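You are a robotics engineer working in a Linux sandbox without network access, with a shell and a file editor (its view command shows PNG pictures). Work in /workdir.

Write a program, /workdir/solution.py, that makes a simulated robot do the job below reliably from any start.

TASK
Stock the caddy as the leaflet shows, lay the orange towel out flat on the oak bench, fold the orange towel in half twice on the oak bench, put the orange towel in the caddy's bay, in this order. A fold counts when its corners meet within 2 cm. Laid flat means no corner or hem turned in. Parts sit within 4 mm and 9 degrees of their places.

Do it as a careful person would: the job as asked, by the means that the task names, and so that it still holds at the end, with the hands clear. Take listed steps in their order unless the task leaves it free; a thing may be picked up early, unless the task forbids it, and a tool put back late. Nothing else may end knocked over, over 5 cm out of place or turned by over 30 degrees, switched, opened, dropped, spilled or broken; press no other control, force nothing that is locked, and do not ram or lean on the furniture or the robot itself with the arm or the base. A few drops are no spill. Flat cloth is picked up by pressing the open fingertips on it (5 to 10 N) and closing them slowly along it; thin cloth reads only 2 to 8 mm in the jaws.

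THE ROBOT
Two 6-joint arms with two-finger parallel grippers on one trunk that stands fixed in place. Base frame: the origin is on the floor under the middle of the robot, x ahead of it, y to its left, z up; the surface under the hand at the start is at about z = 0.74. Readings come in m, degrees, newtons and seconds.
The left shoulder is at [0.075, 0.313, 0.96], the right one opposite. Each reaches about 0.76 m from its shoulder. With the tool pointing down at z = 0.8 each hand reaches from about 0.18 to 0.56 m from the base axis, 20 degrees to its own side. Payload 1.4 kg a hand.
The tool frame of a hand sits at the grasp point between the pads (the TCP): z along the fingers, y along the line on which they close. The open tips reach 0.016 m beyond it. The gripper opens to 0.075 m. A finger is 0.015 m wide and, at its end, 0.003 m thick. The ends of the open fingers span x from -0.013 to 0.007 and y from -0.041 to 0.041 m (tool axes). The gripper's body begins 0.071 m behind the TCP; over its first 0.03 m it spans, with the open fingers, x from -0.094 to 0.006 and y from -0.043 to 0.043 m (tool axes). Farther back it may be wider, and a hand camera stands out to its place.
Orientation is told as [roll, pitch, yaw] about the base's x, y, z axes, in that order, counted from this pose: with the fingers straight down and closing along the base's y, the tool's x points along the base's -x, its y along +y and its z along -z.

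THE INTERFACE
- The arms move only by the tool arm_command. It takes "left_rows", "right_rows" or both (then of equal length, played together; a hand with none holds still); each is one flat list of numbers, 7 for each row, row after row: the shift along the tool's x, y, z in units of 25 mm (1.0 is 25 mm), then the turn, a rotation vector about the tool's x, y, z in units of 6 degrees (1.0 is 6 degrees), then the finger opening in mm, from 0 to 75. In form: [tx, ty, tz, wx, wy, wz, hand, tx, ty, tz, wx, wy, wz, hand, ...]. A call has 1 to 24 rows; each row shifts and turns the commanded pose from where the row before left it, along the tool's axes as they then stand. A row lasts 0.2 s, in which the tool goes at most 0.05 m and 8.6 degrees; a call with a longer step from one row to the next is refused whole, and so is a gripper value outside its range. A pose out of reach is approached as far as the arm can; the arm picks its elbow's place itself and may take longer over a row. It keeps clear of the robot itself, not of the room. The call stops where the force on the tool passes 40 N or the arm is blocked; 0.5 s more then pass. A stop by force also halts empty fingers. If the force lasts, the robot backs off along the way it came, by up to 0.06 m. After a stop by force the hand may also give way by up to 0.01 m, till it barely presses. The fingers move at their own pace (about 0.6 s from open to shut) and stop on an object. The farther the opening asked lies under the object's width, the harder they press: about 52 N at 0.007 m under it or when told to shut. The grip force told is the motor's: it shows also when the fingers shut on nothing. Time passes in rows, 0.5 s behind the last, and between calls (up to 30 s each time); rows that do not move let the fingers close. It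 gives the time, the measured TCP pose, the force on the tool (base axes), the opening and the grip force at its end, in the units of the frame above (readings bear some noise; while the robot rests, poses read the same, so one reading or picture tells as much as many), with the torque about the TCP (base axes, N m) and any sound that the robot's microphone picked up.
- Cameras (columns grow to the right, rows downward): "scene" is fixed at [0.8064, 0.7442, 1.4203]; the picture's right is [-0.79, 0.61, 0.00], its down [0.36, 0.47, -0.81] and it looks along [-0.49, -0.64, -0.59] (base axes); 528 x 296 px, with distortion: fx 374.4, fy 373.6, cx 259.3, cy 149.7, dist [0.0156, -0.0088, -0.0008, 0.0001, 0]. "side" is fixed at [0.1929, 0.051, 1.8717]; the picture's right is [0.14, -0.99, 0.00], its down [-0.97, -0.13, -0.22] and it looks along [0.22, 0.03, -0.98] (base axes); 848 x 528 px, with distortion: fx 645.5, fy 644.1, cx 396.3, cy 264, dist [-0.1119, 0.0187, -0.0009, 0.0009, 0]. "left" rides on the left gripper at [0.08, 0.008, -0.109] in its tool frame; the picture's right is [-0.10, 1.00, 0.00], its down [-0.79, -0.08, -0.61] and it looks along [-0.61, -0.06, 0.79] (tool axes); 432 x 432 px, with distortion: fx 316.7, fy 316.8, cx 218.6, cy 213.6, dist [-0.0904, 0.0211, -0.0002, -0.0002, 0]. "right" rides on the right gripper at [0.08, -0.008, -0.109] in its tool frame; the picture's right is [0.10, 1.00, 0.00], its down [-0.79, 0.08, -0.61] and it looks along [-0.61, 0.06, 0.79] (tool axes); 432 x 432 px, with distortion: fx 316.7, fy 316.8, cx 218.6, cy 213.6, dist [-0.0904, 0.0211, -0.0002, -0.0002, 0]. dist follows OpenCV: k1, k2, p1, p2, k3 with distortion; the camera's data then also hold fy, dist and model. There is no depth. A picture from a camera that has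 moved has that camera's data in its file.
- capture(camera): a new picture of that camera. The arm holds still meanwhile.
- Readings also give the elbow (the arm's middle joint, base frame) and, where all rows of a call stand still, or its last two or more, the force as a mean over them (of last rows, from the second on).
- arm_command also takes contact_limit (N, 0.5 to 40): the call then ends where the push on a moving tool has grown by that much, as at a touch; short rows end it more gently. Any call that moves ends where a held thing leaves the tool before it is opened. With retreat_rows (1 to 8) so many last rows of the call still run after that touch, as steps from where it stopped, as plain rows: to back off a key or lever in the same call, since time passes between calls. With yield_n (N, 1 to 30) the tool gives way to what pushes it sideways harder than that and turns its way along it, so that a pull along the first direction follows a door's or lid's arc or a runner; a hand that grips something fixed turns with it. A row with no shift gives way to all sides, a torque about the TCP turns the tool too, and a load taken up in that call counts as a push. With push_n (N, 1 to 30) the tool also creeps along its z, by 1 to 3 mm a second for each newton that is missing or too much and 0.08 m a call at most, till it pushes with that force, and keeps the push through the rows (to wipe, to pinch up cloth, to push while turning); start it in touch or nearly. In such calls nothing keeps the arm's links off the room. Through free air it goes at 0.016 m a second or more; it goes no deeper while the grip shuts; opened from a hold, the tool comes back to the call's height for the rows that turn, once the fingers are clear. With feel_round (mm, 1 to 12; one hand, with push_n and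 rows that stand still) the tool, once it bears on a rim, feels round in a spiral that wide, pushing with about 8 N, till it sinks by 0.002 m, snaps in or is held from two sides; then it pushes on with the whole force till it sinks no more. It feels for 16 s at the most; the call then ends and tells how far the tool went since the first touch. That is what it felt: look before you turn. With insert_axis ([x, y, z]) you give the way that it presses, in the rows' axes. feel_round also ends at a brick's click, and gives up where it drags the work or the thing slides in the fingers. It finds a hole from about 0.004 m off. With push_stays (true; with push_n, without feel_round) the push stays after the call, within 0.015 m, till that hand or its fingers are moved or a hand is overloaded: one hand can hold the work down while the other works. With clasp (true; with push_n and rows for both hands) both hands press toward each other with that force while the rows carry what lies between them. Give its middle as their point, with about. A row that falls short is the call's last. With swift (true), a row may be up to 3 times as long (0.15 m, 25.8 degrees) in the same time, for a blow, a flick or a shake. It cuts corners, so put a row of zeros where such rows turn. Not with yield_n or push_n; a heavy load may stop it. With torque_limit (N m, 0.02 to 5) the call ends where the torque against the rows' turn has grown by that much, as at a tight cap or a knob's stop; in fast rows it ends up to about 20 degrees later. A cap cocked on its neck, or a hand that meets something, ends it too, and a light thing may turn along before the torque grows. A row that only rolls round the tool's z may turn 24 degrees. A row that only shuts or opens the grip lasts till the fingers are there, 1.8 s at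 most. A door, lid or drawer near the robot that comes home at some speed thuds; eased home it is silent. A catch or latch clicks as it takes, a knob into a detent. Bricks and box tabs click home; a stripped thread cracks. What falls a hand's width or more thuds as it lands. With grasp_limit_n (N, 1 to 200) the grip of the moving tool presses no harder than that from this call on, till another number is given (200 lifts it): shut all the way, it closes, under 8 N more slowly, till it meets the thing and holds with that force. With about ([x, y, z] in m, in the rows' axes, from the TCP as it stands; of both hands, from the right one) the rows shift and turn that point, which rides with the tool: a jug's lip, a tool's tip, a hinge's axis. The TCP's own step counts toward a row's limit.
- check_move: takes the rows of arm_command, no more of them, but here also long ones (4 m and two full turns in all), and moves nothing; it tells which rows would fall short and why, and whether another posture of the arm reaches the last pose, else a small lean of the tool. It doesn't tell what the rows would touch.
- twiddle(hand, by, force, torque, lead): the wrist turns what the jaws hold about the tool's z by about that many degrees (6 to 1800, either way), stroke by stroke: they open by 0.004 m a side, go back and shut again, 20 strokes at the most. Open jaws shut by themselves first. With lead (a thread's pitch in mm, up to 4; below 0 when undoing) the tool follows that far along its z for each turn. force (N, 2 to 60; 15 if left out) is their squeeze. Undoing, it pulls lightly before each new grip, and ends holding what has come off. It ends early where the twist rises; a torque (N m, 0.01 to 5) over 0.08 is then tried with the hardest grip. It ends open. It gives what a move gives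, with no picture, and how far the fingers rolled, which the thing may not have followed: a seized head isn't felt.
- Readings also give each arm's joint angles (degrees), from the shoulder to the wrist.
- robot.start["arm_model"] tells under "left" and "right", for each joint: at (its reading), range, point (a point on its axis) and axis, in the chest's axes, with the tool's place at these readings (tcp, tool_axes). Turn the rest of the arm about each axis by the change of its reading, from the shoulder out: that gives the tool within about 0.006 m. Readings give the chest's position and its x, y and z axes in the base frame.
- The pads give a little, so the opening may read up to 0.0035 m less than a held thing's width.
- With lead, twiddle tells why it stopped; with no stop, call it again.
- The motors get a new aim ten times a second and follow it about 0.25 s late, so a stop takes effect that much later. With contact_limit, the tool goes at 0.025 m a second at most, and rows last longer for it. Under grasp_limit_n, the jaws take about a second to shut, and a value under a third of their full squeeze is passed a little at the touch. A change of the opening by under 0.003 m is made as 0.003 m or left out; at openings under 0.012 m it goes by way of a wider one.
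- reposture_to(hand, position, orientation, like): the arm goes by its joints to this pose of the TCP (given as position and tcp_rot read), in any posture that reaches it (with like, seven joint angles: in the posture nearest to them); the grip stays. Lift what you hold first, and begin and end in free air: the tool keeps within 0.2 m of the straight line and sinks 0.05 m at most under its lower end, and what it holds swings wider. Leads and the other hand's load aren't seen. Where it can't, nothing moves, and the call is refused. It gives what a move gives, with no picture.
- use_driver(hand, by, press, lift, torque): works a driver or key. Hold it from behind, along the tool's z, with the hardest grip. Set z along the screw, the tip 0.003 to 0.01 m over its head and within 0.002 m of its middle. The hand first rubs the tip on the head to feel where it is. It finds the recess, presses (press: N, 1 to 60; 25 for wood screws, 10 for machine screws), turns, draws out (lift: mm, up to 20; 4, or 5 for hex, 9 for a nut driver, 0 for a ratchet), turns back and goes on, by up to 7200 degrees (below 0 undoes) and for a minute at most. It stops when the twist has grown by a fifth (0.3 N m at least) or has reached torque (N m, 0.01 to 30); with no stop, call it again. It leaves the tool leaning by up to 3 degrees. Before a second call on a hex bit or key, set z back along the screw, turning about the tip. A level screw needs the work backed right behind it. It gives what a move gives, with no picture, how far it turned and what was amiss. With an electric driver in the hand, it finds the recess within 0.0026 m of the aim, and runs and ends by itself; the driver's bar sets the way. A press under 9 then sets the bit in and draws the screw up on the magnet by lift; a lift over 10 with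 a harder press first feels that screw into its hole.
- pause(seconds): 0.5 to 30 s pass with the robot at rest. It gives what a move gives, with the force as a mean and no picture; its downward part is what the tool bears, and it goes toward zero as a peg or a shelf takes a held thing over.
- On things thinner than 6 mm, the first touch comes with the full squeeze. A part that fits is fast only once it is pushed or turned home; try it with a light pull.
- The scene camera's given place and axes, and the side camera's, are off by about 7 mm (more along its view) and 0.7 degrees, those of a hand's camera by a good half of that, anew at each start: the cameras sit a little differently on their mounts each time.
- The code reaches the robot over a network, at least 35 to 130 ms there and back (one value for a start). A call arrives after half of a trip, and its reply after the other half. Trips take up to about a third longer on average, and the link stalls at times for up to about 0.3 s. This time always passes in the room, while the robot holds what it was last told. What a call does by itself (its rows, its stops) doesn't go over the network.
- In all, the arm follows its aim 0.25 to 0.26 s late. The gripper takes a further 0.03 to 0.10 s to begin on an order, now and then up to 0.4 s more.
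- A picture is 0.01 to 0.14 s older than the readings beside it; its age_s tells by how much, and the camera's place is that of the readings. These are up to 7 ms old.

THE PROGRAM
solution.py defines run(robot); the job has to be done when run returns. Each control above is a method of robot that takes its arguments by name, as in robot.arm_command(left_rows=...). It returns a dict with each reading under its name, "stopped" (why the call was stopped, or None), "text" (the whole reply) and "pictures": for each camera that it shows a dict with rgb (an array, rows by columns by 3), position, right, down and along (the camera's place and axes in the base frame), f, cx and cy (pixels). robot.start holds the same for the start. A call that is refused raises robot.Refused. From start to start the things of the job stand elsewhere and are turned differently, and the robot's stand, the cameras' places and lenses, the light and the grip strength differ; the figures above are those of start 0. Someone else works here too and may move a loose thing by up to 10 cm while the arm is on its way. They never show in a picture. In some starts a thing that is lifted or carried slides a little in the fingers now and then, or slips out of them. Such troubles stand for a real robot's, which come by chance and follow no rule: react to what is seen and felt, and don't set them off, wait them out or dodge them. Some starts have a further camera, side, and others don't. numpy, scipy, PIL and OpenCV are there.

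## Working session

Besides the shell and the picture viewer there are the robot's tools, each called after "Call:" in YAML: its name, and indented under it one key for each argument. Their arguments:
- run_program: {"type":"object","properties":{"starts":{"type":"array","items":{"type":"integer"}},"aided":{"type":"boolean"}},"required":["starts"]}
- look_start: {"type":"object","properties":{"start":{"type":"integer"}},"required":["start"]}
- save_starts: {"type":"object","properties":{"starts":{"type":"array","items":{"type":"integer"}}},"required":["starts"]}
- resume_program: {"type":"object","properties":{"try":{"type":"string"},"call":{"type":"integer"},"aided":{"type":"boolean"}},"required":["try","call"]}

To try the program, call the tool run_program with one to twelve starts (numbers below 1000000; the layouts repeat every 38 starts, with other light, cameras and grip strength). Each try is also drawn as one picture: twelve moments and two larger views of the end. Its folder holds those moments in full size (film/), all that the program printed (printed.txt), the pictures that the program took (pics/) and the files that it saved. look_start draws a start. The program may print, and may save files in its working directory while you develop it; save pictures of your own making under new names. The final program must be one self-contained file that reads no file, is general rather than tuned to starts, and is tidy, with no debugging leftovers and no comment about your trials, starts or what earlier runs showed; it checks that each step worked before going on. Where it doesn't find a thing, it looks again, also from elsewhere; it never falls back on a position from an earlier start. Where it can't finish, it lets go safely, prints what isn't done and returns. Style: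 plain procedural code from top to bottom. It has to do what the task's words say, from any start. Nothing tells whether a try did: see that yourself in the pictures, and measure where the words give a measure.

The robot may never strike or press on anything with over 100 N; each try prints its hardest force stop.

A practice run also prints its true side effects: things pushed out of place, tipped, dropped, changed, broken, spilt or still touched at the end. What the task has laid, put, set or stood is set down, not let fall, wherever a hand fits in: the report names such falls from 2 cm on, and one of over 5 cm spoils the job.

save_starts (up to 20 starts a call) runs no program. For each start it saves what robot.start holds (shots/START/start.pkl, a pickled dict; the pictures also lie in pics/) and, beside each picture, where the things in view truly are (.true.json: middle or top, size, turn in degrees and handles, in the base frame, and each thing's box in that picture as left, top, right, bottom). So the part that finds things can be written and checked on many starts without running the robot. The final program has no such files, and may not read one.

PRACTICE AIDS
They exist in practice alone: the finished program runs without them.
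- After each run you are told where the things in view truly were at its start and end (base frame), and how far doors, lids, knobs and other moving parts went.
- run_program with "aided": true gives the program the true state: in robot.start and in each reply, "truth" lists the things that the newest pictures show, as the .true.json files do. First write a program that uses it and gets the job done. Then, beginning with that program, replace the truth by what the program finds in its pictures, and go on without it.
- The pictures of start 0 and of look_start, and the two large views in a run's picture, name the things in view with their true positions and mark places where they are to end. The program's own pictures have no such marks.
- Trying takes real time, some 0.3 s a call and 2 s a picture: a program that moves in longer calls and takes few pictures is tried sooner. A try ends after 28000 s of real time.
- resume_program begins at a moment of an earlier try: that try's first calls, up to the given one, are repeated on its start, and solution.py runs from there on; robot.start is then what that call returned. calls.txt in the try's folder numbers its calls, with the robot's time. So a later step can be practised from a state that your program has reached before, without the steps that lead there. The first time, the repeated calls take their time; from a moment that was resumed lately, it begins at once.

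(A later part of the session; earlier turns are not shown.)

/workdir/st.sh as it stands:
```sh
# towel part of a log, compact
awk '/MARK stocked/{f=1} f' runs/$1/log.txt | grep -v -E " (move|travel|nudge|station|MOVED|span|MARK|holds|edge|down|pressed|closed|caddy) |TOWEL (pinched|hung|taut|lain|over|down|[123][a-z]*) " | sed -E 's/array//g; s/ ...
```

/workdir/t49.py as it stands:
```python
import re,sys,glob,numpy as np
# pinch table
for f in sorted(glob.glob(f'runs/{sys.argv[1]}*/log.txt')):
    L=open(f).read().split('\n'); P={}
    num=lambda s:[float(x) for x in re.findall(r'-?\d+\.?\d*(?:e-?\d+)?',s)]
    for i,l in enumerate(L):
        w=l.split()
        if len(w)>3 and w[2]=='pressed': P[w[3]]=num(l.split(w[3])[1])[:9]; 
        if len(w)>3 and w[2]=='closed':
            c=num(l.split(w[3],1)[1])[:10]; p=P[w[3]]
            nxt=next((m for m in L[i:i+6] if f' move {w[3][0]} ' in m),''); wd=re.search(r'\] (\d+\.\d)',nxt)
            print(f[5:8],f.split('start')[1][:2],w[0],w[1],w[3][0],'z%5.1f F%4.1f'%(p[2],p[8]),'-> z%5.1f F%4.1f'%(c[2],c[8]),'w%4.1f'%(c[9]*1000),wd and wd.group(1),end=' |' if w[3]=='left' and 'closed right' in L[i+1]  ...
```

```bash
cd /workdir && for s in 40 48; do echo == $s; sh st.sh 033_start$s 150; done; python t49.py 033
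```

```text
== 40
603 #92 tray (([0.386,0.329,0.74 ]),4,0.9) [0.396,0.332,0.746] -86.0
603 #92 patch 6.0 [([0.425,-0.004,0.743]),([1.,0.,0.])]
619 #96 TOWEL seen [[355,76,743],[303,-49,748],[511,-17,743],[448,170,744]] 0.39 0.8 
619 #96 shape [[0.282,-0.035],[0.538,-0.06],[0.494,0.137],[0.341,0.127]] [[172.0,202.0],[257.0,154.0]] [-0.008 -0.018 -0.014 -0.011] 1.011
619 #96 pair 9 [0.521 -0.058] [0.449 0.168] 4.6 {'l': [0.449,0.132,5.728,36.0],'r': [0.505,-0.03,14.728,18.0]}
706 #102 TOWEL seen [[289,157,743],[302,-147,743],[531,-95,743],[599,114,745]] 0.93 0.768 
706 #102 shape [[0.276,-0.17],[0.55,-0.155],[0.619,0.119],[0.28,0.153]] [[323.0,282.0],[275.0,341.0]] [-0.016 -0.015 -0.021 -0.009] 0.994
706 #102 pair 3.5 [0.289 0.154] [0.286 -0.16 ] 5.6 {'l': [0.299,0.122,-12.538,6.0],'r': [0.302,-0.138,11.462,12.0]}
779 #108 TOWEL seen [[258,147,743],[244,-153,743],[548,-183,743],[562,129,746]] 0.95 0.76 
779 #108 shape [[0.257,-0.154],[0.551,-0.189],[0.563,0.129],[0.266,0.151]] [[296.0,298.0],[304.0,318.0]] [0.005 -0.008 -0.004 -0.005] 1.011
779 #108 pair 1.5 [0.246 -0.155] [0.548 -0.183] 3.1 {'l': [0.276,-0.127,42.748,12.0],'r': [0.522,-0.167,96.748,12.0]}
779 #108 pair 2.0 [0.548 -0.183] [0.563 0.126] 5.7 {'l': [0.547,0.1,-14.914,18.0],'r': [0.534,-0.153,9.086,12.0]}
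876 #114 TOWEL seen [[257,154,743],[263,-161,743],[576,-146,743],[571,148,744]] 0.99 0.752 
876 #114 shape [[0.262,-0.161],[0.577,-0.149],[0.571,0.153],[0.253,0.155]] [[316.0,301.0],[315.0,318.0]] [-0.003 0.002 -0.007 -0.007] 1.009
912 #116 PINCH FAILED [0.0,0.0032]
942 #120 TOWEL seen [[273,155,743],[280,-161,743],[589,-150,743],[582,153,746]] 0.98 0.748 
942 #120 shape [[0.279,-0.157],[0.588,-0.151],[0.573,0.154],[0.269,0.153]] [[309.0,305.0],[310.0,306.0]] [-0.003 -0.004 -0.005 -0.008] 1.01
1034 #130 TOWEL seen [[272,147,743],[293,-164,743],[292,-166,750],[260,138,760]] 0.51 0.769 
1034 #130 shape [[0.293,-0.167],[0.453,-0.154],[0.41,0.161],[0.263,0.146]] [[160.0,148.0],[315.0,317.0]] [-0.001 -0.004 -0.002 -0.005] 1.017
1035 #130 shape [[0.293,-0.167],[0.453,-0.154],[0.41,0.161],[0.263,0.146]] [[160.0,148.0],[315.0,317.0]] [-0.001 -0.004 -0.002 -0.005] 1.017
1035 #130 plans [(6.0,'left'),(-92.0,'right'),(-93.0,'left'),(5.4,'right')]
1087 #137 TOWEL seen [[275,139,743],[251,-44,743],[276,154,768],[262,128,748]] 0.33 0.789 
1087 #137 shape [[0.268,-0.089],[0.408,-0.049],[0.425,0.13],[0.267,0.162]] [[145.0,162.0],[252.0,180.0]] [-0.018 -0.02 -0.012 -0.015] 0.994
1088 #137 shape [[0.268,-0.089],[0.408,-0.049],[0.425,0.13],[0.267,0.162]] [[145.0,162.0],[252.0,180.0]] [-0.018 -0.02 -0.012 -0.015] 0.994
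1104 #141 TOWEL seen [[275,139,743],[251,-44,743],[276,154,768],[262,128,748]] 0.33 0.789 
1104 #141 shape [[0.27,-0.093],[0.413,-0.052],[0.432,0.13],[0.268,0.165]] [[148.0,167.0],[258.0,184.0]] [-0.017 -0.02 -0.014 -0.018] 0.99
1104 #141 pair 9 [0.436 -0.009] [0.416 0.15 ] 4.4 {'l': [0.404,0.12,-4.926,36.0],'r': [0.416,0.009,-10.926,6.0]}
1145 #143 PINCH FAILED [0.0,0.0043]
1169 #147 TOWEL seen [[302,147,743],[263,-62,744],[323,146,754],[282,136,751]] 0.33 0.79 
1169 #147 shape [[0.281,-0.103],[0.408,-0.063],[0.467,0.136],[0.288,0.148]] [[134.0,180.0],[251.0,208.0]] [-0.014 -0.012 -0.023 -0.008] 0.955
1169 #147 pair 9 [0.318 -0.105] [0.445 0.132] 5.1 {'l': [0.411,0.102,-40.131,30.0],'r': [0.322,-0.059,-16.131,0.0]}
1220 #149 PINCH FAILED [0.0,0.0047]
1243 #153 TOWEL seen [[327,144,743],[270,-56,748],[350,137,754],[306,135,750]] 0.34 0.785 
1243 #153 shape [[0.29,-0.085],[0.429,-0.069],[0.477,0.106],[0.312,0.147]] [[140.0,171.0],[234.0,182.0]] [-0. -0.008 -0.012 -0.012] 1.02
1243 #153 pair 9 [0.451 -0.053] [0.464 0.114] 1.3 {'l': [0.424,0.072,28.451,12.0],'r': [0.421,-0.011,22.451,42.0]}
1331 #159 TOWEL seen [[567,45,753],[389,-145,743],[498,-9,743],[511,48,743]] 0.26 0.811 
1331 #159 shape [[0.385,-0.174],[0.603,-0.081],[0.55,0.126],[0.415,-0.019]] [[158.0,214.0],[237.0,198.0]] [-0.029 -0.008 -0.036 -0.011] 0.801
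1331 #159 pair 11 [0.527 0.094] [0.39 -0.145] 5.4 {'l': [0.519,0.068,-41.915,24.0],'r': [0.408,-0.119,-17.915,12.0]}
1425 #165 TOWEL seen [[363,89,748],[279,-176,743],[483,-34,743],[305,146,747]] 0.44 0.793 
1425 #165 shape [[0.252,-0.154],[0.511,-0.032],[0.302,0.134],[0.287,0.125]] [[287.0,17.0],[282.0,267.0]] [0. -0.031 0.008 0.01 ] 1.025
1425 #165 pair 9 [0.219 0.099] [0.279 -0.177] 4.7 {'l': [0.249,0.105,0.23,-12.0],'r': [0.277,-0.141,24.23,0.0]}
1509 #171 TOWEL seen [[425,100,750],[281,-173,743],[511,-102,743],[428,202,748]] 0.64 0.765 
1509 #171 shape [[0.257,-0.142],[0.522,-0.106],[0.431,0.227],[0.358,0.173]] [[267.0,91.0],[330.0,345.0]] [0.004 -0.014 -0.027 0.004] 1.012
1509 #171 pair 2.6 [0.51 -0.1 ] [0.43 0.201] 5.6 {'l': [0.422,0.169,2.873,12.0],'r': [0.488,-0.076,26.873,12.0]}
1593 #177 TOWEL seen [[273,159,743],[266,-155,743],[577,-146,743],[585,157,747]] 1.0 0.75 
1593 #177 shape [[0.264,-0.154],[0.578,-0.151],[0.585,0.155],[0.269,0.16]] [[314.0,306.0],[314.0,316.0]] [-0.003 -0.003 0.001 -0.008] 1.012
1639 #179 PINCH FAILED [0.0046,0.0]
1666 #183 TOWEL seen [[284,158,743],[282,-157,743],[587,-149,743],[589,161,743]] 0.99 0.751 
1666 #183 shape [[0.277,-0.151],[0.588,-0.15],[0.583,0.158],[0.277,0.151]] [[302.0,309.0],[311.0,306.0]] [-0.005 -0.005 0.002 -0.007] 1.011
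1709 #185 PINCH FAILED [0.0033,0.0]
1740 #189 TOWEL seen [[285,155,743],[290,-159,743],[603,-140,743],[591,166,749]] 0.99 0.752 
1740 #189 shape [[0.287,-0.155],[0.599,-0.145],[0.586,0.162],[0.28,0.15]] [[305.0,307.0],[312.0,306.0]] [-0.004 -0.005 0.002 -0.007] 1.011
1826 #199 TOWEL seen [[284,153,743],[309,-157,743],[369,-139,755],[348,167,765]] 0.51 0.765 
1826 #199 shape [[0.306,-0.155],[0.458,-0.144],[0.429,0.173],[0.279,0.157]] [[153.0,151.0],[313.0,319.0]] [-0.004 0.004 0. -0.012] 1.018
1827 #199 shape [[0.306,-0.155],[0.458,-0.144],[0.429,0.173],[0.279,0.157]] [[153.0,151.0],[313.0,319.0]] [-0.004 0.004 0. -0.012] 1.018
1827 #199 plans [(6.2,'left'),(-92.0,'right'),(-93.0,'left'),(5.2,'right')]
1880 #206 TOWEL seen [[284,146,743],[255,-19,743],[333,160,771],[351,155,762]] 0.33 0.786 
1880 #206 shape [[0.271,-0.067],[0.41,-0.036],[0.452,0.171],[0.287,0.138]] [[142.0,168.0],[206.0,212.0]] [-0.023 -0.018 -0.021 0.005] 0.959
1881 #206 shape [[0.271,-0.067],[0.41,-0.036],[0.452,0.171],[0.287,0.138]] [[142.0,168.0],[206.0,212.0]] [-0.023 -0.018 -0.021 0.005] 0.959
1881 #206 END real 4147 cpu 124
== 48
639 #93 tray (([0.494,0.297,0.74 ]),-3,0.93) [0.493,0.298,0.746] -92.0
639 #93 patch 6.0 [([0.473,0.004,0.743]),([1.,0.,0.])]
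656 #97 TOWEL seen [[528,101,743],[453,1,750],[699,0,743],[650,190,744]] 0.38 0.795 
656 #97 shape [[0.493,0.0],[0.715,-0.045],[0.644,0.213],[0.468,0.088]] [[91.0,268.0],[227.0,216.0]] [0.003 -0.01 -0.026 -0.007] 0.956
656 #97 pair 9 [0.722 -0.026] [0.651 0.188] -60.5 {'l': [0.645,0.158,6.316,36.0],'r': [0.694,-0.01,30.316,12.0]}
656 #97 pair 11 [0.651 0.188] [0.474 0.096] 2.9 {'l': [0.629,0.162,-44.459,30.0],'r': [0.486,0.08,-20.459,42.0]}
710 #99 PINCH FAILED [0.0039,0.0]
739 #103 TOWEL seen [[536,145,743],[437,58,749],[669,-16,743],[652,202,746]] 0.41 0.789 
739 #103 shape [[0.453,0.08],[0.669,-0.072],[0.698,0.144],[0.549,0.205]] [[158.0,218.0],[264.0,161.0]] [0.005 -0.02 -0.016 -0.027] 0.995
739 #103 pair 9 [0.671 -0.052] [0.655 0.201] 3.9 {'l': [0.641,0.157,-8.476,30.0],'r': [0.639,-0.02,45.524,42.0]}
838 #109 TOWEL seen [[341,166,743],[327,-150,743],[635,-147,758],[648,142,748]] 0.96 0.762 
838 #109 shape [[0.324,-0.155],[0.643,-0.15],[0.651,0.14],[0.337,0.163]] [[318.0,290.0],[319.0,314.0]] [-0.006 0.004 -0.003 -0.004] 1.012
838 #109 pair 0.9 [0.649 0.14 ] [0.341 0.164] 1.3 {'l': [0.623,0.116,-46.478,30.0],'r': [0.363,0.136,-52.478,-12.0]}
935 #115 TOWEL seen [[308,-141,743],[611,-159,743],[604,154,743],[315,152,746]] 0.93 0.763 
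935 #115 shape [[0.314,-0.14],[0.611,-0.16],[0.624,0.159],[0.32,0.158]] [[298.0,304.0],[298.0,319.0]] [0.007 -0.004 0.001 -0.004] 1.017
935 #115 pair 1.0 [0.305 -0.144] [0.61 -0.158] 0.7 {'l': [0.327,-0.116,15.377,18.0],'r': [0.596,-0.13,9.377,24.0]}
935 #115 pair 1.6 [0.624 0.161] [0.315 0.152] 2.8 {'l': [0.592,0.145,-70.254,30.0],'r': [0.341,0.132,-46.254,12.0]}
972 #115 PINCH FAILED [0.0398,0.0402]
998 #119 TOWEL seen [[308,-141,743],[611,-160,743],[622,155,743],[315,152,746]] 0.96 0.761 
998 #119 shape [[0.315,-0.139],[0.617,-0.16],[0.628,0.156],[0.32,0.16]] [[303.0,309.0],[299.0,316.0]] [0.007 -0.007 -0.009 -0.006] 1.012
1094 #129 TOWEL seen [[304,-143,743],[302,-129,753],[319,149,749],[307,152,747]] 0.5 0.761 
1094 #129 shape [[0.307,-0.141],[0.453,-0.15],[0.473,0.169],[0.307,0.152]] [[146.0,166.0],[294.0,320.0]] [0.003 0. -0.011 -0.001] 1.012
1095 #129 shape [[0.307,-0.141],[0.453,-0.15],[0.473,0.169],[0.307,0.152]] [[146.0,166.0],[294.0,320.0]] [0.003 0. -0.011 -0.001] 1.012
1112 #133 TOWEL seen [[304,-143,743],[302,-129,753],[319,149,749],[307,152,747]] 0.5 0.761 
1112 #133 shape [[0.308,-0.144],[0.456,-0.151],[0.476,0.169],[0.308,0.155]] [[148.0,169.0],[299.0,321.0]] [0.003 -0.001 -0.01 -0.001] 1.014
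1112 #133 pair 2.2 [0.305 0.153] [0.3 -0.145] 5.6 {'l': [0.321,0.127,-12.811,12.0],'r': [0.32,-0.117,11.189,18.0]}
1194 #139 TOWEL seen [[617,-147,743],[306,-140,746],[317,153,743],[630,169,743]] 0.98 0.751 
1194 #139 shape [[0.305,-0.136],[0.623,-0.139],[0.632,0.178],[0.33,0.163]] [[300.0,317.0],[318.0,302.0]] [0.002 -0.006 -0.01 -0.007] 1.009
1280 #149 TOWEL seen [[314,-135,750],[314,-146,744],[308,156,743],[308,165,753]] 0.51 0.756 
1280 #149 shape [[0.311,-0.142],[0.467,-0.138],[0.458,0.174],[0.309,0.168]] [[156.0,149.0],[310.0,313.0]] [-0.002 -0.003 -0.002 -0.001] 1.019
1281 #149 shape [[0.311,-0.142],[0.467,-0.138],[0.458,0.174],[0.309,0.168]] [[156.0,149.0],[310.0,313.0]] [-0.002 -0.003 -0.002 -0.001] 1.019
1281 #149 plans [(6.2,'left'),(-92.0,'right'),(-93.0,'left'),(5.0,'right')]
1307 #150 PINCH FAILED [0.0]
1327 #154 TOWEL seen [[319,-144,750],[318,-151,743],[308,155,743],[309,164,753]] 0.52 0.756 
1327 #154 shape [[0.313,-0.143],[0.465,-0.141],[0.454,0.172],[0.308,0.164]] [[152.0,147.0],[307.0,314.0]] [-0.001 -0. 0. -0.002] 1.021
1327 #154 plans [(6.2,'left'),(-92.0,'right'),(-93.0,'left'),(5.0,'right')]
1390 #161 TOWEL seen [[308,171,756],[303,155,761],[309,151,743],[310,161,748]] 0.28 0.779 
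1390 #161 shape [[0.308,0.003],[0.459,0.011],[0.461,0.173],[0.302,0.171]] [[151.0,158.0],[168.0,162.0]] [-0.003 -0.002 -0.005 -0.005] 1.019
1391 #161 shape [[0.308,0.003],[0.459,0.011],[0.461,0.173],[0.302,0.171]] [[151.0,158.0],[168.0,162.0]] [-0.003 -0.002 -0.005 -0.005] 1.019
1394 #162 stow 5.104600441858455 [0.38213352 0.03286543 0.7566 3.14318595 12. 12. ] [0.03633283 -0.99933974 0. ]
1448 #168 TOWEL end [[428,-368,762],[425,-387,766],[424,-381,749],[426,-375,754]] 0.26 0.783 
1448 #168 END real 2986 cpu 118
033 40 659 #98 l z -1.3 F10.7 -> z -1.4 F10.6 w 3.9 3.9 |033 40 659 #98 r z  2.1 F 8.9 -> z  4.2 F10.2 w 6.0 3.3
033 40 737 #104 l z -1.5 F11.3 -> z -1.5 F10.5 w 4.7 4.5 |033 40 737 #104 r z  1.9 F10.5 -> z  2.0 F 9.4 w 6.8 4.7
033 40 832 #110 l z -1.5 F10.7 -> z -1.7 F 9.1 w 3.6 3.5 |033 40 832 #110 r z -0.1 F 9.7 -> z  0.2 F10.7 w 3.9 3.9
033 40 911 #116 l z -1.0 F 6.9 -> z -1.0 F 7.9 w 0.0 0.0 |033 40 911 #116 r z  1.6 F 7.1 -> z  0.8 F 7.2 w 3.3 3.2
033 40 985 #122 l z -5.4 F 7.8 -> z -5.7 F 7.0 w 2.7 2.6 |033 40 985 #122 r z -3.8 F 9.0 -> z -2.6 F 8.8 w 3.7 3.3
033 40 1053 #131 l z -4.8 F12.8 -> z -6.4 F13.1 w 3.9 3.7
033 40 1143 #143 l z  1.7 F 9.2 -> z  1.3 F 8.7 w 0.0 0.0 |033 40 1143 #143 r z  2.9 F 9.4 -> z  3.3 F10.6 w 4.5 4.3
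033 40 1218 #149 l z  4.8 F 9.7 -> z  3.6 F 8.5 w 0.0 0.0 |033 40 1218 #149 r z  1.8 F10.5 -> z  2.1 F11.6 w 7.3 4.7
033 40 1292 #155 l z  1.4 F 9.3 -> z  1.6 F11.7 w 8.0 7.0 |033 40 1292 #155 r z  6.4 F11.1 -> z  7.4 F 9.3 w13.1 12.5
033 40 1376 #161 l z  7.3 F12.3 -> z  6.8 F 9.9 w 4.4 4.3 |033 40 1376 #161 r z -0.1 F 9.6 -> z -0.1 F10.0 w 4.5 4.5
033 40 1463 #167 l z  4.3 F 9.6 -> z  7.1 F 9.6 w 2.7 2.6 |033 40 1463 #167 r z  1.6 F 8.9 -> z  1.2 F10.1 w 4.3 4.2
033 40 1549 #173 l z -1.5 F 9.2 -> z -1.7 F 9.9 w 3.9 3.9 |033 40 1549 #173 r z -0.2 F 9.7 -> z -0.0 F10.7 w 3.1 3.1
033 40 1637 #179 l z -1.6 F 8.3 -> z -1.3 F 9.7 w 4.7 4.6 |033 40 1637 #179 r z  1.7 F 8.3 -> z  1.1 F 8.7 w 0.7 0.0
033 40 1707 #185 l z -5.6 F 8.4 -> z -5.9 F 7.7 w 3.5 3.3 |033 40 1707 #185 r z -3.4 F 8.9 -> z -4.0 F 7.7 w 0.0 0.0
033 40 1778 #191 l z -5.7 F 9.6 -> z -6.3 F 7.3 w 4.0 3.9 |033 40 1778 #191 r z -3.9 F 8.2 -> z -3.7 F 7.3 w 3.9 2.9
033 40 1846 #200 l z -4.4 F13.3 -> z -6.2 F13.8 w 4.0 3.9
033 43 740 #101 l z  1.9 F10.1 -> z  1.9 F10.1 w 3.8 3.8 |033 43 740 #101 r z  8.4 F10.6 -> z  1.0 F 9.2 w 0.0 0.0
033 43 823 #107 l z  1.9 F 9.9 -> z  1.7 F10.4 w 4.6 4.2 |033 43 823 #107 r z  1.2 F10.3 -> z  0.9 F10.0 w 4.9 4.6
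033 43 914 #113 l z  1.3 F10.1 -> z  0.7 F10.1 w 0.0 0.0 |033 43 914 #113 r z  0.9 F10.1 -> z  1.1 F11.5 w 0.0 0.0
033 43 980 #119 l z  0.6 F 8.8 -> z  0.9 F 8.8 w 4.6 4.6 |033 43 980 #119 r z -0.8 F 8.5 -> z -0.7 F 9.5 w 4.9 4.9
033 43 1067 #125 l z  1.5 F10.4 -> z  1.2 F10.0 w 4.6 4.2 |033 43 1067 #125 r z -1.0 F 7.6 -> z -0.9 F10.4 w 3.5 3.5
033 43 1156 #131 l z  2.6 F 5.9 -> z  2.4 F 8.5 w 0.0 0.0 |033 43 1156 #131 r z -0.1 F 8.9 -> z -0.4 F 8.6 w 0.0 0.0
033 43 1243 #141 l z  2.8 F 6.5 -> z  2.7 F 8.3 w 3.2 3.2 |033 43 1243 #141 r z -2.5 F10.2 -> z -1.6 F 9.9 w 2.4 2.4
033 43 1312 #150 l z -4.4 F15.1 -> z -4.3 F15.2 w 8.8 8.4
033 43 1373 #158 r z-12.1 F14.7 -> z-10.7 F13.8 w17.1 16.4
033 48 708 #99 l z -0.6 F 8.4 -> z -1.3 F 9.8 w 3.9 3.9 |033 48 708 #99 r z 13.0 F10.5 -> z 12.0 F 8.5 w 0.0 0.0
033 48 786 #105 l z -1.5 F 9.7 -> z -1.4 F10.2 w 5.1 4.7 |033 48 786 #105 r z -0.2 F 9.4 -> z -0.6 F 9.1 w 4.3 4.3
033 48 888 #111 l z -0.9 F 8.7 -> z -1.1 F 9.7 w 4.3 4.3 |033 48 888 #111 r z  2.0 F 9.9 -> z  2.1 F10.0 w 5.9 5.5
033 48 1046 #121 l z -1.9 F 8.7 -> z -1.2 F 8.6 w 2.7 2.7 |033 48 1046 #121 r z -1.7 F 6.4 -> z -1.5 F 8.1 w 3.1 3.1
033 48 1148 #135 l z  1.8 F 9.1 -> z  1.5 F11.5 w 3.9 3.9 |033 48 1148 #135 r z  2.2 F 7.6 -> z  1.4 F10.8 w 3.5 3.5
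033 48 1233 #141 l z -0.4 F 8.0 -> z -0.2 F 8.5 w 3.5 3.5 |033 48 1233 #141 r z -2.1 F 7.8 -> z -1.8 F 8.7 w 2.7 2.7
033 48 1305 #150 l z -2.1 F14.1 -> z -3.9 F12.3 w 0.0 0.0
033 48 1355 #155 l z -9.7 F13.5 -> z-10.0 F14.3 w 9.0 8.2
033 48 1420 #163 r z-11.8 F13.7 -> z -9.1 F15.8 w 9.4 9.4
033 50 766 #100 l z  0.3 F 9.8 -> z -0.1 F10.0 w 1.8 0.0 |033 50 766 #100 r z -3.7 F11.3 -> z -4.4 F 9.9 w 3.2 3.2
033 50 846 #106 l z  0.8 F10.2 -> z  0.7 F 9.8 w 4.6 3.8 |033 50 846 #106 r z -1.9 F 9.3 -> z -1.7 F10.2 w 7.3 6.6
033 50 952 #112 l z  0.3 F11.0 -> z -0.0 F 9.8 w 2.8 2.8 |033 50 952 #112 r z -3.1 F11.9 -> z -2.8 F10.0 w 4.9 4.6
033 50 1166 #126 l z  0.6 F10.1 -> z  0.5 F10.2 w 4.6 4.6 |033 50 1166 #126 r z -3.0 F10.3 -> z -2.8 F 9.3 w 3.8 3.8
033 50 1248 #132 l z -0.6 F 8.2 -> z -0.5 F10.4 w 3.8 3.5 |033 50 1248 #132 r z -2.2 F10.0 -> z -2.3 F10.9 w 3.2 3.2
033 50 1329 #138 l z  0.5 F 8.3 -> z  0.5 F 9.2 w 3.5 3.5 |033 50 1329 #138 r z -2.8 F 9.3 -> z -1.7 F10.2 w 3.8 3.8
033 50 1416 #144 l z  2.7 F 8.6 -> z  1.8 F 9.0 w 4.6 4.6 |033 50 1416 #144 r z -3.1 F10.2 -> z -2.6 F10.3 w 3.2 3.2
033 50 1485 #153 l z -7.7 F12.8 -> z -6.6 F14.0 w 7.7 7.3
033 50 1545 #161 r z-13.6 F13.1 -> z-11.1 F14.3 w16.4 15.4
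```

```bash
cd /workdir && python -c "import mujoco" 2>&1 | tail -1; cat t23.py; cat dv.py | head -40; for s in 43 50; do echo == $s; grep -E "TOWEL (seen|end|2pinched|down|3)" runs/033_start$s/log.txt | tail -11 | cut -c1-130; done; grep -E "TOWEL" runs/033_start48/log.txt | tail -16 | cut -c1-130
```

```text
from dv import *
import sys
# run:k for hand views, run:tag:cam for snaps
ims=[]
for a in sys.argv[3:]:
    p=a.split(':'); D=L(p[0])
    if len(p)==2: im=pic(D['log'][int(p[1])])
    else:
        im=cv2.imdecode([s for s in D['snaps'] if s[0]==p[1] and s[1]==p[2]][int(p[3]) if len(p)>3 else 0][2],1)
        if p[2]=='side': im=im[60:492,210:642]
        else: im=cv2.resize(im[20:296,110:386],(432,432),interpolation=cv2.INTER_CUBIC)
    ims.append(im)
grid(ims,int(sys.argv[1]),'a',float(sys.argv[2]))
import pickle,cv2,numpy as np,glob
def L(run): return pickle.load(open(f'runs/{run}/log.pkl','rb'))
def grid(ims,n,name,scale=1):
    ims=[cv2.resize(i,None,fx=scale,fy=scale,interpolation=cv2.INTER_CUBIC if scale>1 else cv2.INTER_AREA) if scale!=1 else i for i in ims]
    H=max(i.shape[0] for i in ims);W=max(i.shape[1] for i in ims)
    out=np.zeros((H*((len(ims)+n-1)//n),W*n,3),np.uint8)
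    for k,i in enumerate(ims):
        if i.ndim==2: i=np.dstack([i]*3)
        out[k//n*H:k//n*H+i.shape[0],k%n*W:k%n*W+i.shape[1]]=i
    cv2.imwrite('v/'+name+'.png',out[:,:,::-1])
def pic(e): return cv2.imdecode(e['png'],1)
== 43
1201 #139 TOWEL seen [[285, 274, 743], [283, -40, 747], [597, -36, 743], [594, 264, 745]] 0.99 0.749 
1262 #145 TOWEL down [[290, 275, 743], [290, -36, 746], [330, 3, 798], [335, 240, 752]] 0.53 0.798 
1292 #149 TOWEL seen [[289, 275, 743], [290, -37, 747], [295, -22, 752], [288, 260, 760]] 0.53 0.765 
1314 #150 TOWEL 2pinched [[289, 265, 743], [307, -51, 743], [306, -36, 779], [288, 250, 760]] 0.49 0.782 
1326 #152 TOWEL down [[289, 268, 743], [304, 202, 803], [300, 253, 787], [288, 254, 758]] 0.26 0.803 
1347 #156 TOWEL seen [[289, 267, 743], [283, 251, 761], [294, 266, 755], [286, 254, 748]] 0.27 0.782 
1375 #158 TOWEL 3pinched [[290, 256, 743], [283, 240, 761], [295, 254, 755], [286, 243, 748]] 0.23 0.799 
1379 #159 TOWEL 3up [[380, 225, 744], [376, 247, 795], [395, 240, 786], [387, 235, 778]] 0.13 0.973 
1388 #160 TOWEL 3over [[362, -185, 831], [375, -175, 891], [379, -173, 880], [375, -174, 874]] 0.19 0.952 
1393 #161 TOWEL 3down [[376, -305, 749], [402, -321, 767], [404, -307, 761], [401, -307, 755]] 0.24 0.803 
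1400 #163 TOWEL end [[352, -369, 772], [371, -297, 827], [374, -315, 804], [382, -327, 790]] 0.11 0.943 
== 50
1375 #142 TOWEL seen [[273, -167, 743], [585, -159, 743], [581, 150, 743], [268, 147, 743]] 0.99 0.75 
1433 #148 TOWEL down [[276, -162, 743], [314, -111, 763], [317, 154, 752], [281, 151, 743]] 0.5 0.772 
1462 #152 TOWEL seen [[276, -162, 743], [273, -155, 759], [282, 150, 761], [281, 151, 743]] 0.51 0.761 
1487 #153 TOWEL 2pinched [[291, -157, 747], [286, -156, 759], [280, 150, 758], [281, 151, 743]] 0.47 0.785 
1498 #155 TOWEL down [[296, 76, 789], [306, 79, 800], [282, 155, 758], [283, 156, 743]] 0.27 0.811 
1519 #159 TOWEL seen [[281, 144, 760], [283, 164, 755], [280, 155, 749], [283, 156, 743]] 0.27 0.777 
1547 #161 TOWEL 3pinched [[272, 126, 762], [273, 146, 756], [271, 139, 749], [275, 140, 743]] 0.22 0.799 
1552 #162 TOWEL 3up [[293, 119, 818], [315, 116, 786], [315, 107, 780], [325, 77, 769]] 0.11 0.963 
1558 #163 TOWEL 3over [[334, -210, 832], [349, -213, 793], [347, -221, 789], [367, -258, 771]] 0.1 0.944 
1564 #164 TOWEL 3down [[327, -265, 765], [343, -230, 760], [336, -242, 753], [349, -255, 749]] 0.24 0.804 
1571 #166 TOWEL end [[277, -294, 845], [292, -329, 806], [302, -341, 796], [298, -369, 777]] 0.13 0.951 
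1169 #135 TOWEL lain [[630, -141, 743], [323, -121, 758], [336, 125, 741], [632, 176, 743]] 0.9 0.764 
1194 #139 TOWEL seen [[617, -147, 743], [306, -140, 746], [317, 153, 743], [630, 169, 743]] 0.98 0.751 
1235 #141 TOWEL 1pinched [[617, -108, 775], [316, -142, 746], [320, 157, 743], [615, 150, 748]] 0.95 0.775 
1242 #143 TOWEL over [[394, -103, 822], [316, -142, 746], [320, 157, 743], [409, 130, 796]] 0.5 0.822 
1249 #145 TOWEL down [[330, -108, 785], [314, -145, 746], [308, 156, 743], [367, 121, 754]] 0.51 0.785 
1280 #149 TOWEL seen [[314, -135, 750], [314, -146, 744], [308, 156, 743], [308, 165, 753]] 0.51 0.756 
1327 #154 TOWEL seen [[319, -144, 750], [318, -151, 743], [308, 155, 743], [309, 164, 753]] 0.52 0.756 
1357 #155 TOWEL 2pinched [[330, -144, 768], [332, -155, 753], [309, 148, 743], [310, 157, 753]] 0.48 0.786 
1363 #156 TOWEL over [[321, 85, 840], [316, 76, 837], [309, 148, 743], [310, 157, 753]] 0.27 0.84 
1368 #157 TOWEL down [[319, 115, 805], [317, 105, 807], [309, 151, 743], [310, 160, 753]] 0.26 0.807 
1390 #161 TOWEL seen [[308, 171, 756], [303, 155, 761], [309, 151, 743], [310, 161, 748]] 0.28 0.779 
1422 #163 TOWEL 3pinched [[306, 159, 755], [301, 142, 760], [307, 140, 743], [308, 150, 748]] 0.24 0.802 
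1426 #164 TOWEL 3up [[361, 155, 781], [348, 149, 798], [358, 120, 775], [359, 143, 779]] 0.12 0.97 
1435 #165 TOWEL 3over [[436, -246, 847], [432, -258, 860], [442, -274, 816], [433, -256, 837]] 0.18 0.95 
1441 #166 TOWEL 3down [[427, -355, 762], [424, -371, 767], [423, -368, 749], [425, -362, 754]] 0.22 0.805 
1448 #168 TOWEL end [[428, -368, 762], [425, -387, 766], [424, -381, 749], [426, -375, 754]] 0.26 0.783 
```

```bash
cd /workdir && python t23.py 4 0.9 033_start40:195 033_start40:197 033_start48:145 033_start48:147 033_start48:157 033_start48:159 033_start50:155 033_start43:152
```

```text
(no output)
```

View /workdir/v/a.png

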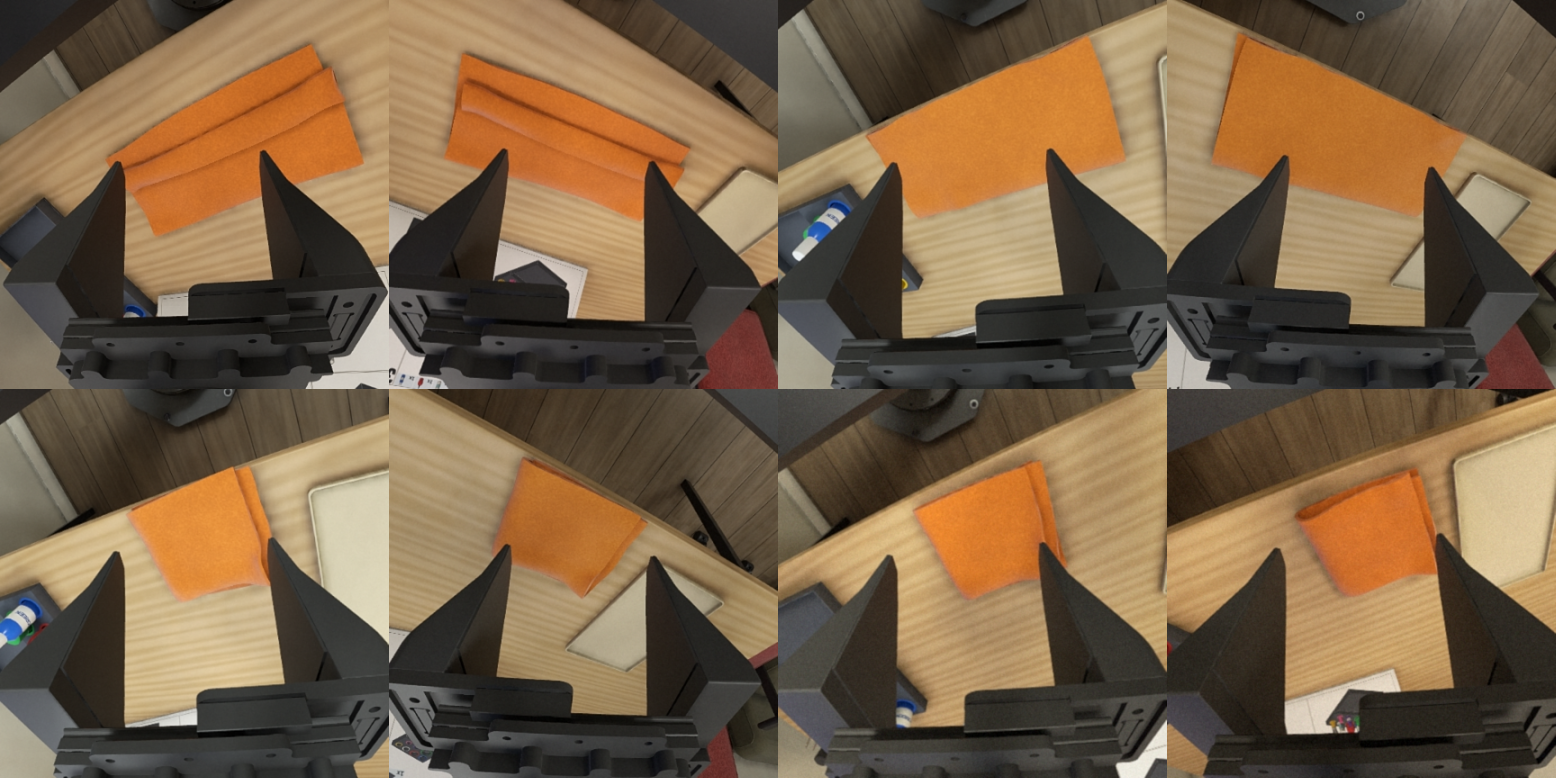

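```bash
cd /workdir && grep -E "TOWEL|down|edge|holds" runs/033_start40/log.txt | awk '$1>1770 && $1<1830' | cut -c1-200; python t23.py 4 0.85 033_start40:191 033_start40:192 033_start40:193 033_start40:194 033_start48:141 033_start48:142 033_start48:143 033_start48:144
```

```text
1780 #191 holds {'left': array([  0.5501292 ,   0.14116996,   0.748     , -87.95289937,  42.        ,  -3.        ]), 'right': array([ 0.56204524, -0.09885103,  0.748     , 77.04710063, 42.        ,  
1780 #191 TOWEL 1pinched [[289, 150, 743], [308, -163, 743], [586, -134, 749], [567, 162, 767]] 0.95 0.771 
1788 #192 edge 16 16 -0.0083
1788 #192 edge 16 16 0.0027
1788 #193 edge 16 16 -0.0165
1788 #193 edge 16 16 0.0109
1788 #193 TOWEL over [[289, 150, 743], [308, -163, 743], [369, -135, 804], [344, 151, 815]] 0.52 0.817 
1798 #193 down left [  0.3229   0.1331   0.7597 -87.0413   1.2606  34.1011] [  0.3231   0.1347   0.761  -87.9529   0.      35.    ]
1800 #194 down right [  0.3353  -0.1157   0.7605 107.0504  19.0753 -34.1449] [  0.3358  -0.1168   0.761  107.0471  18.     -33.8074]
1800 #195 TOWEL down [[286, 151, 743], [308, -160, 743], [356, -139, 754], [314, 150, 777]] 0.5 0.777 
1826 #199 TOWEL seen [[284, 153, 743], [309, -157, 743], [369, -139, 755], [348, 167, 765]] 0.51 0.765 
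```

View /workdir/v/a.png

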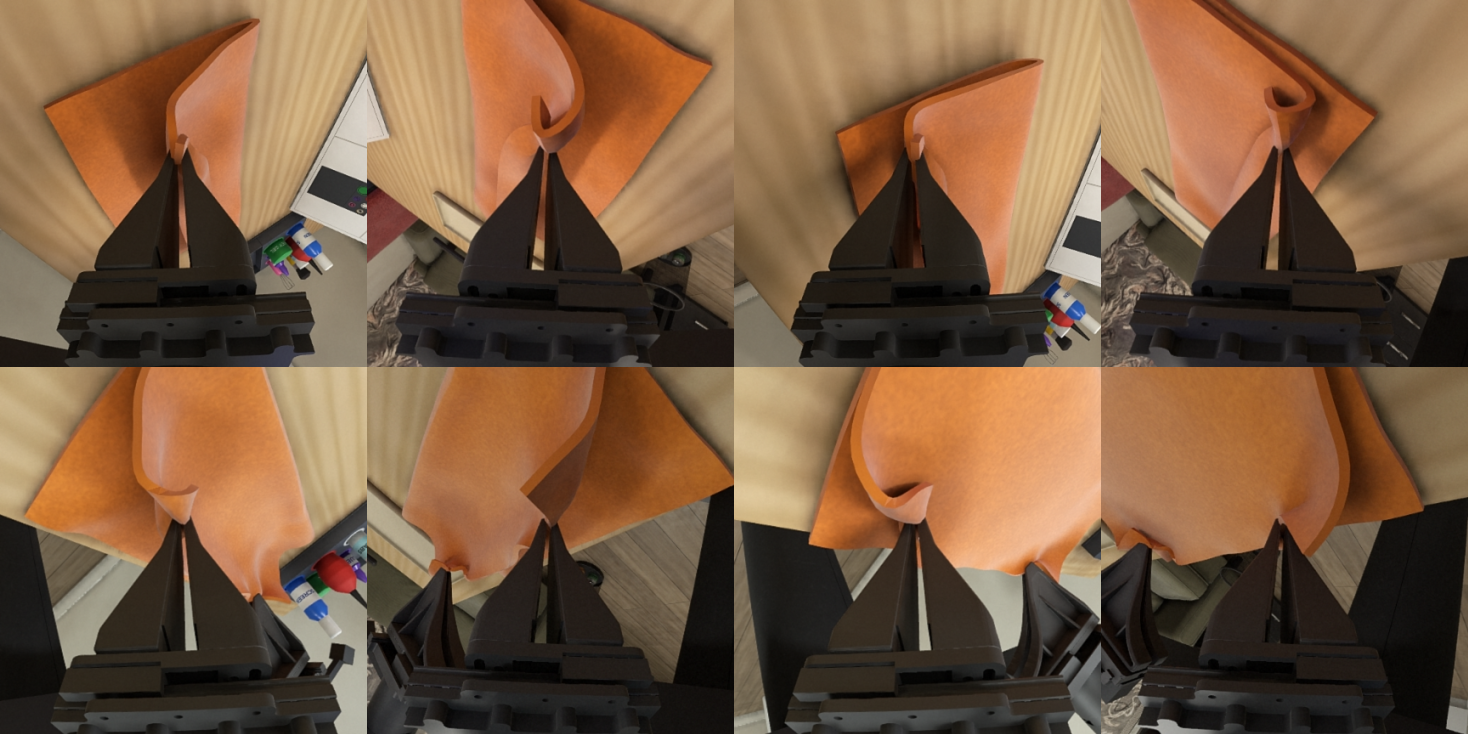

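```bash
cd /workdir && python t23.py 6 0.6 033_start48:161 033_start48:162 033_start48:163 033_start48:164 033_start48:165 033_start48:167 033_start43:156 033_start43:157 033_start43:158 033_start43:159 033_start43:160 033_start43:161 033_start50:159 033_start50:160 033_start50:161 033_start50:162 033_start50:163 033_start50:164 033_start48:3up:scene 033_start48:3over:scene 033_start43:3up:scene 033_start43:3over:scene 033_start50:3up:scene 033_start50:3over:scene
```

```text
(no output)
```

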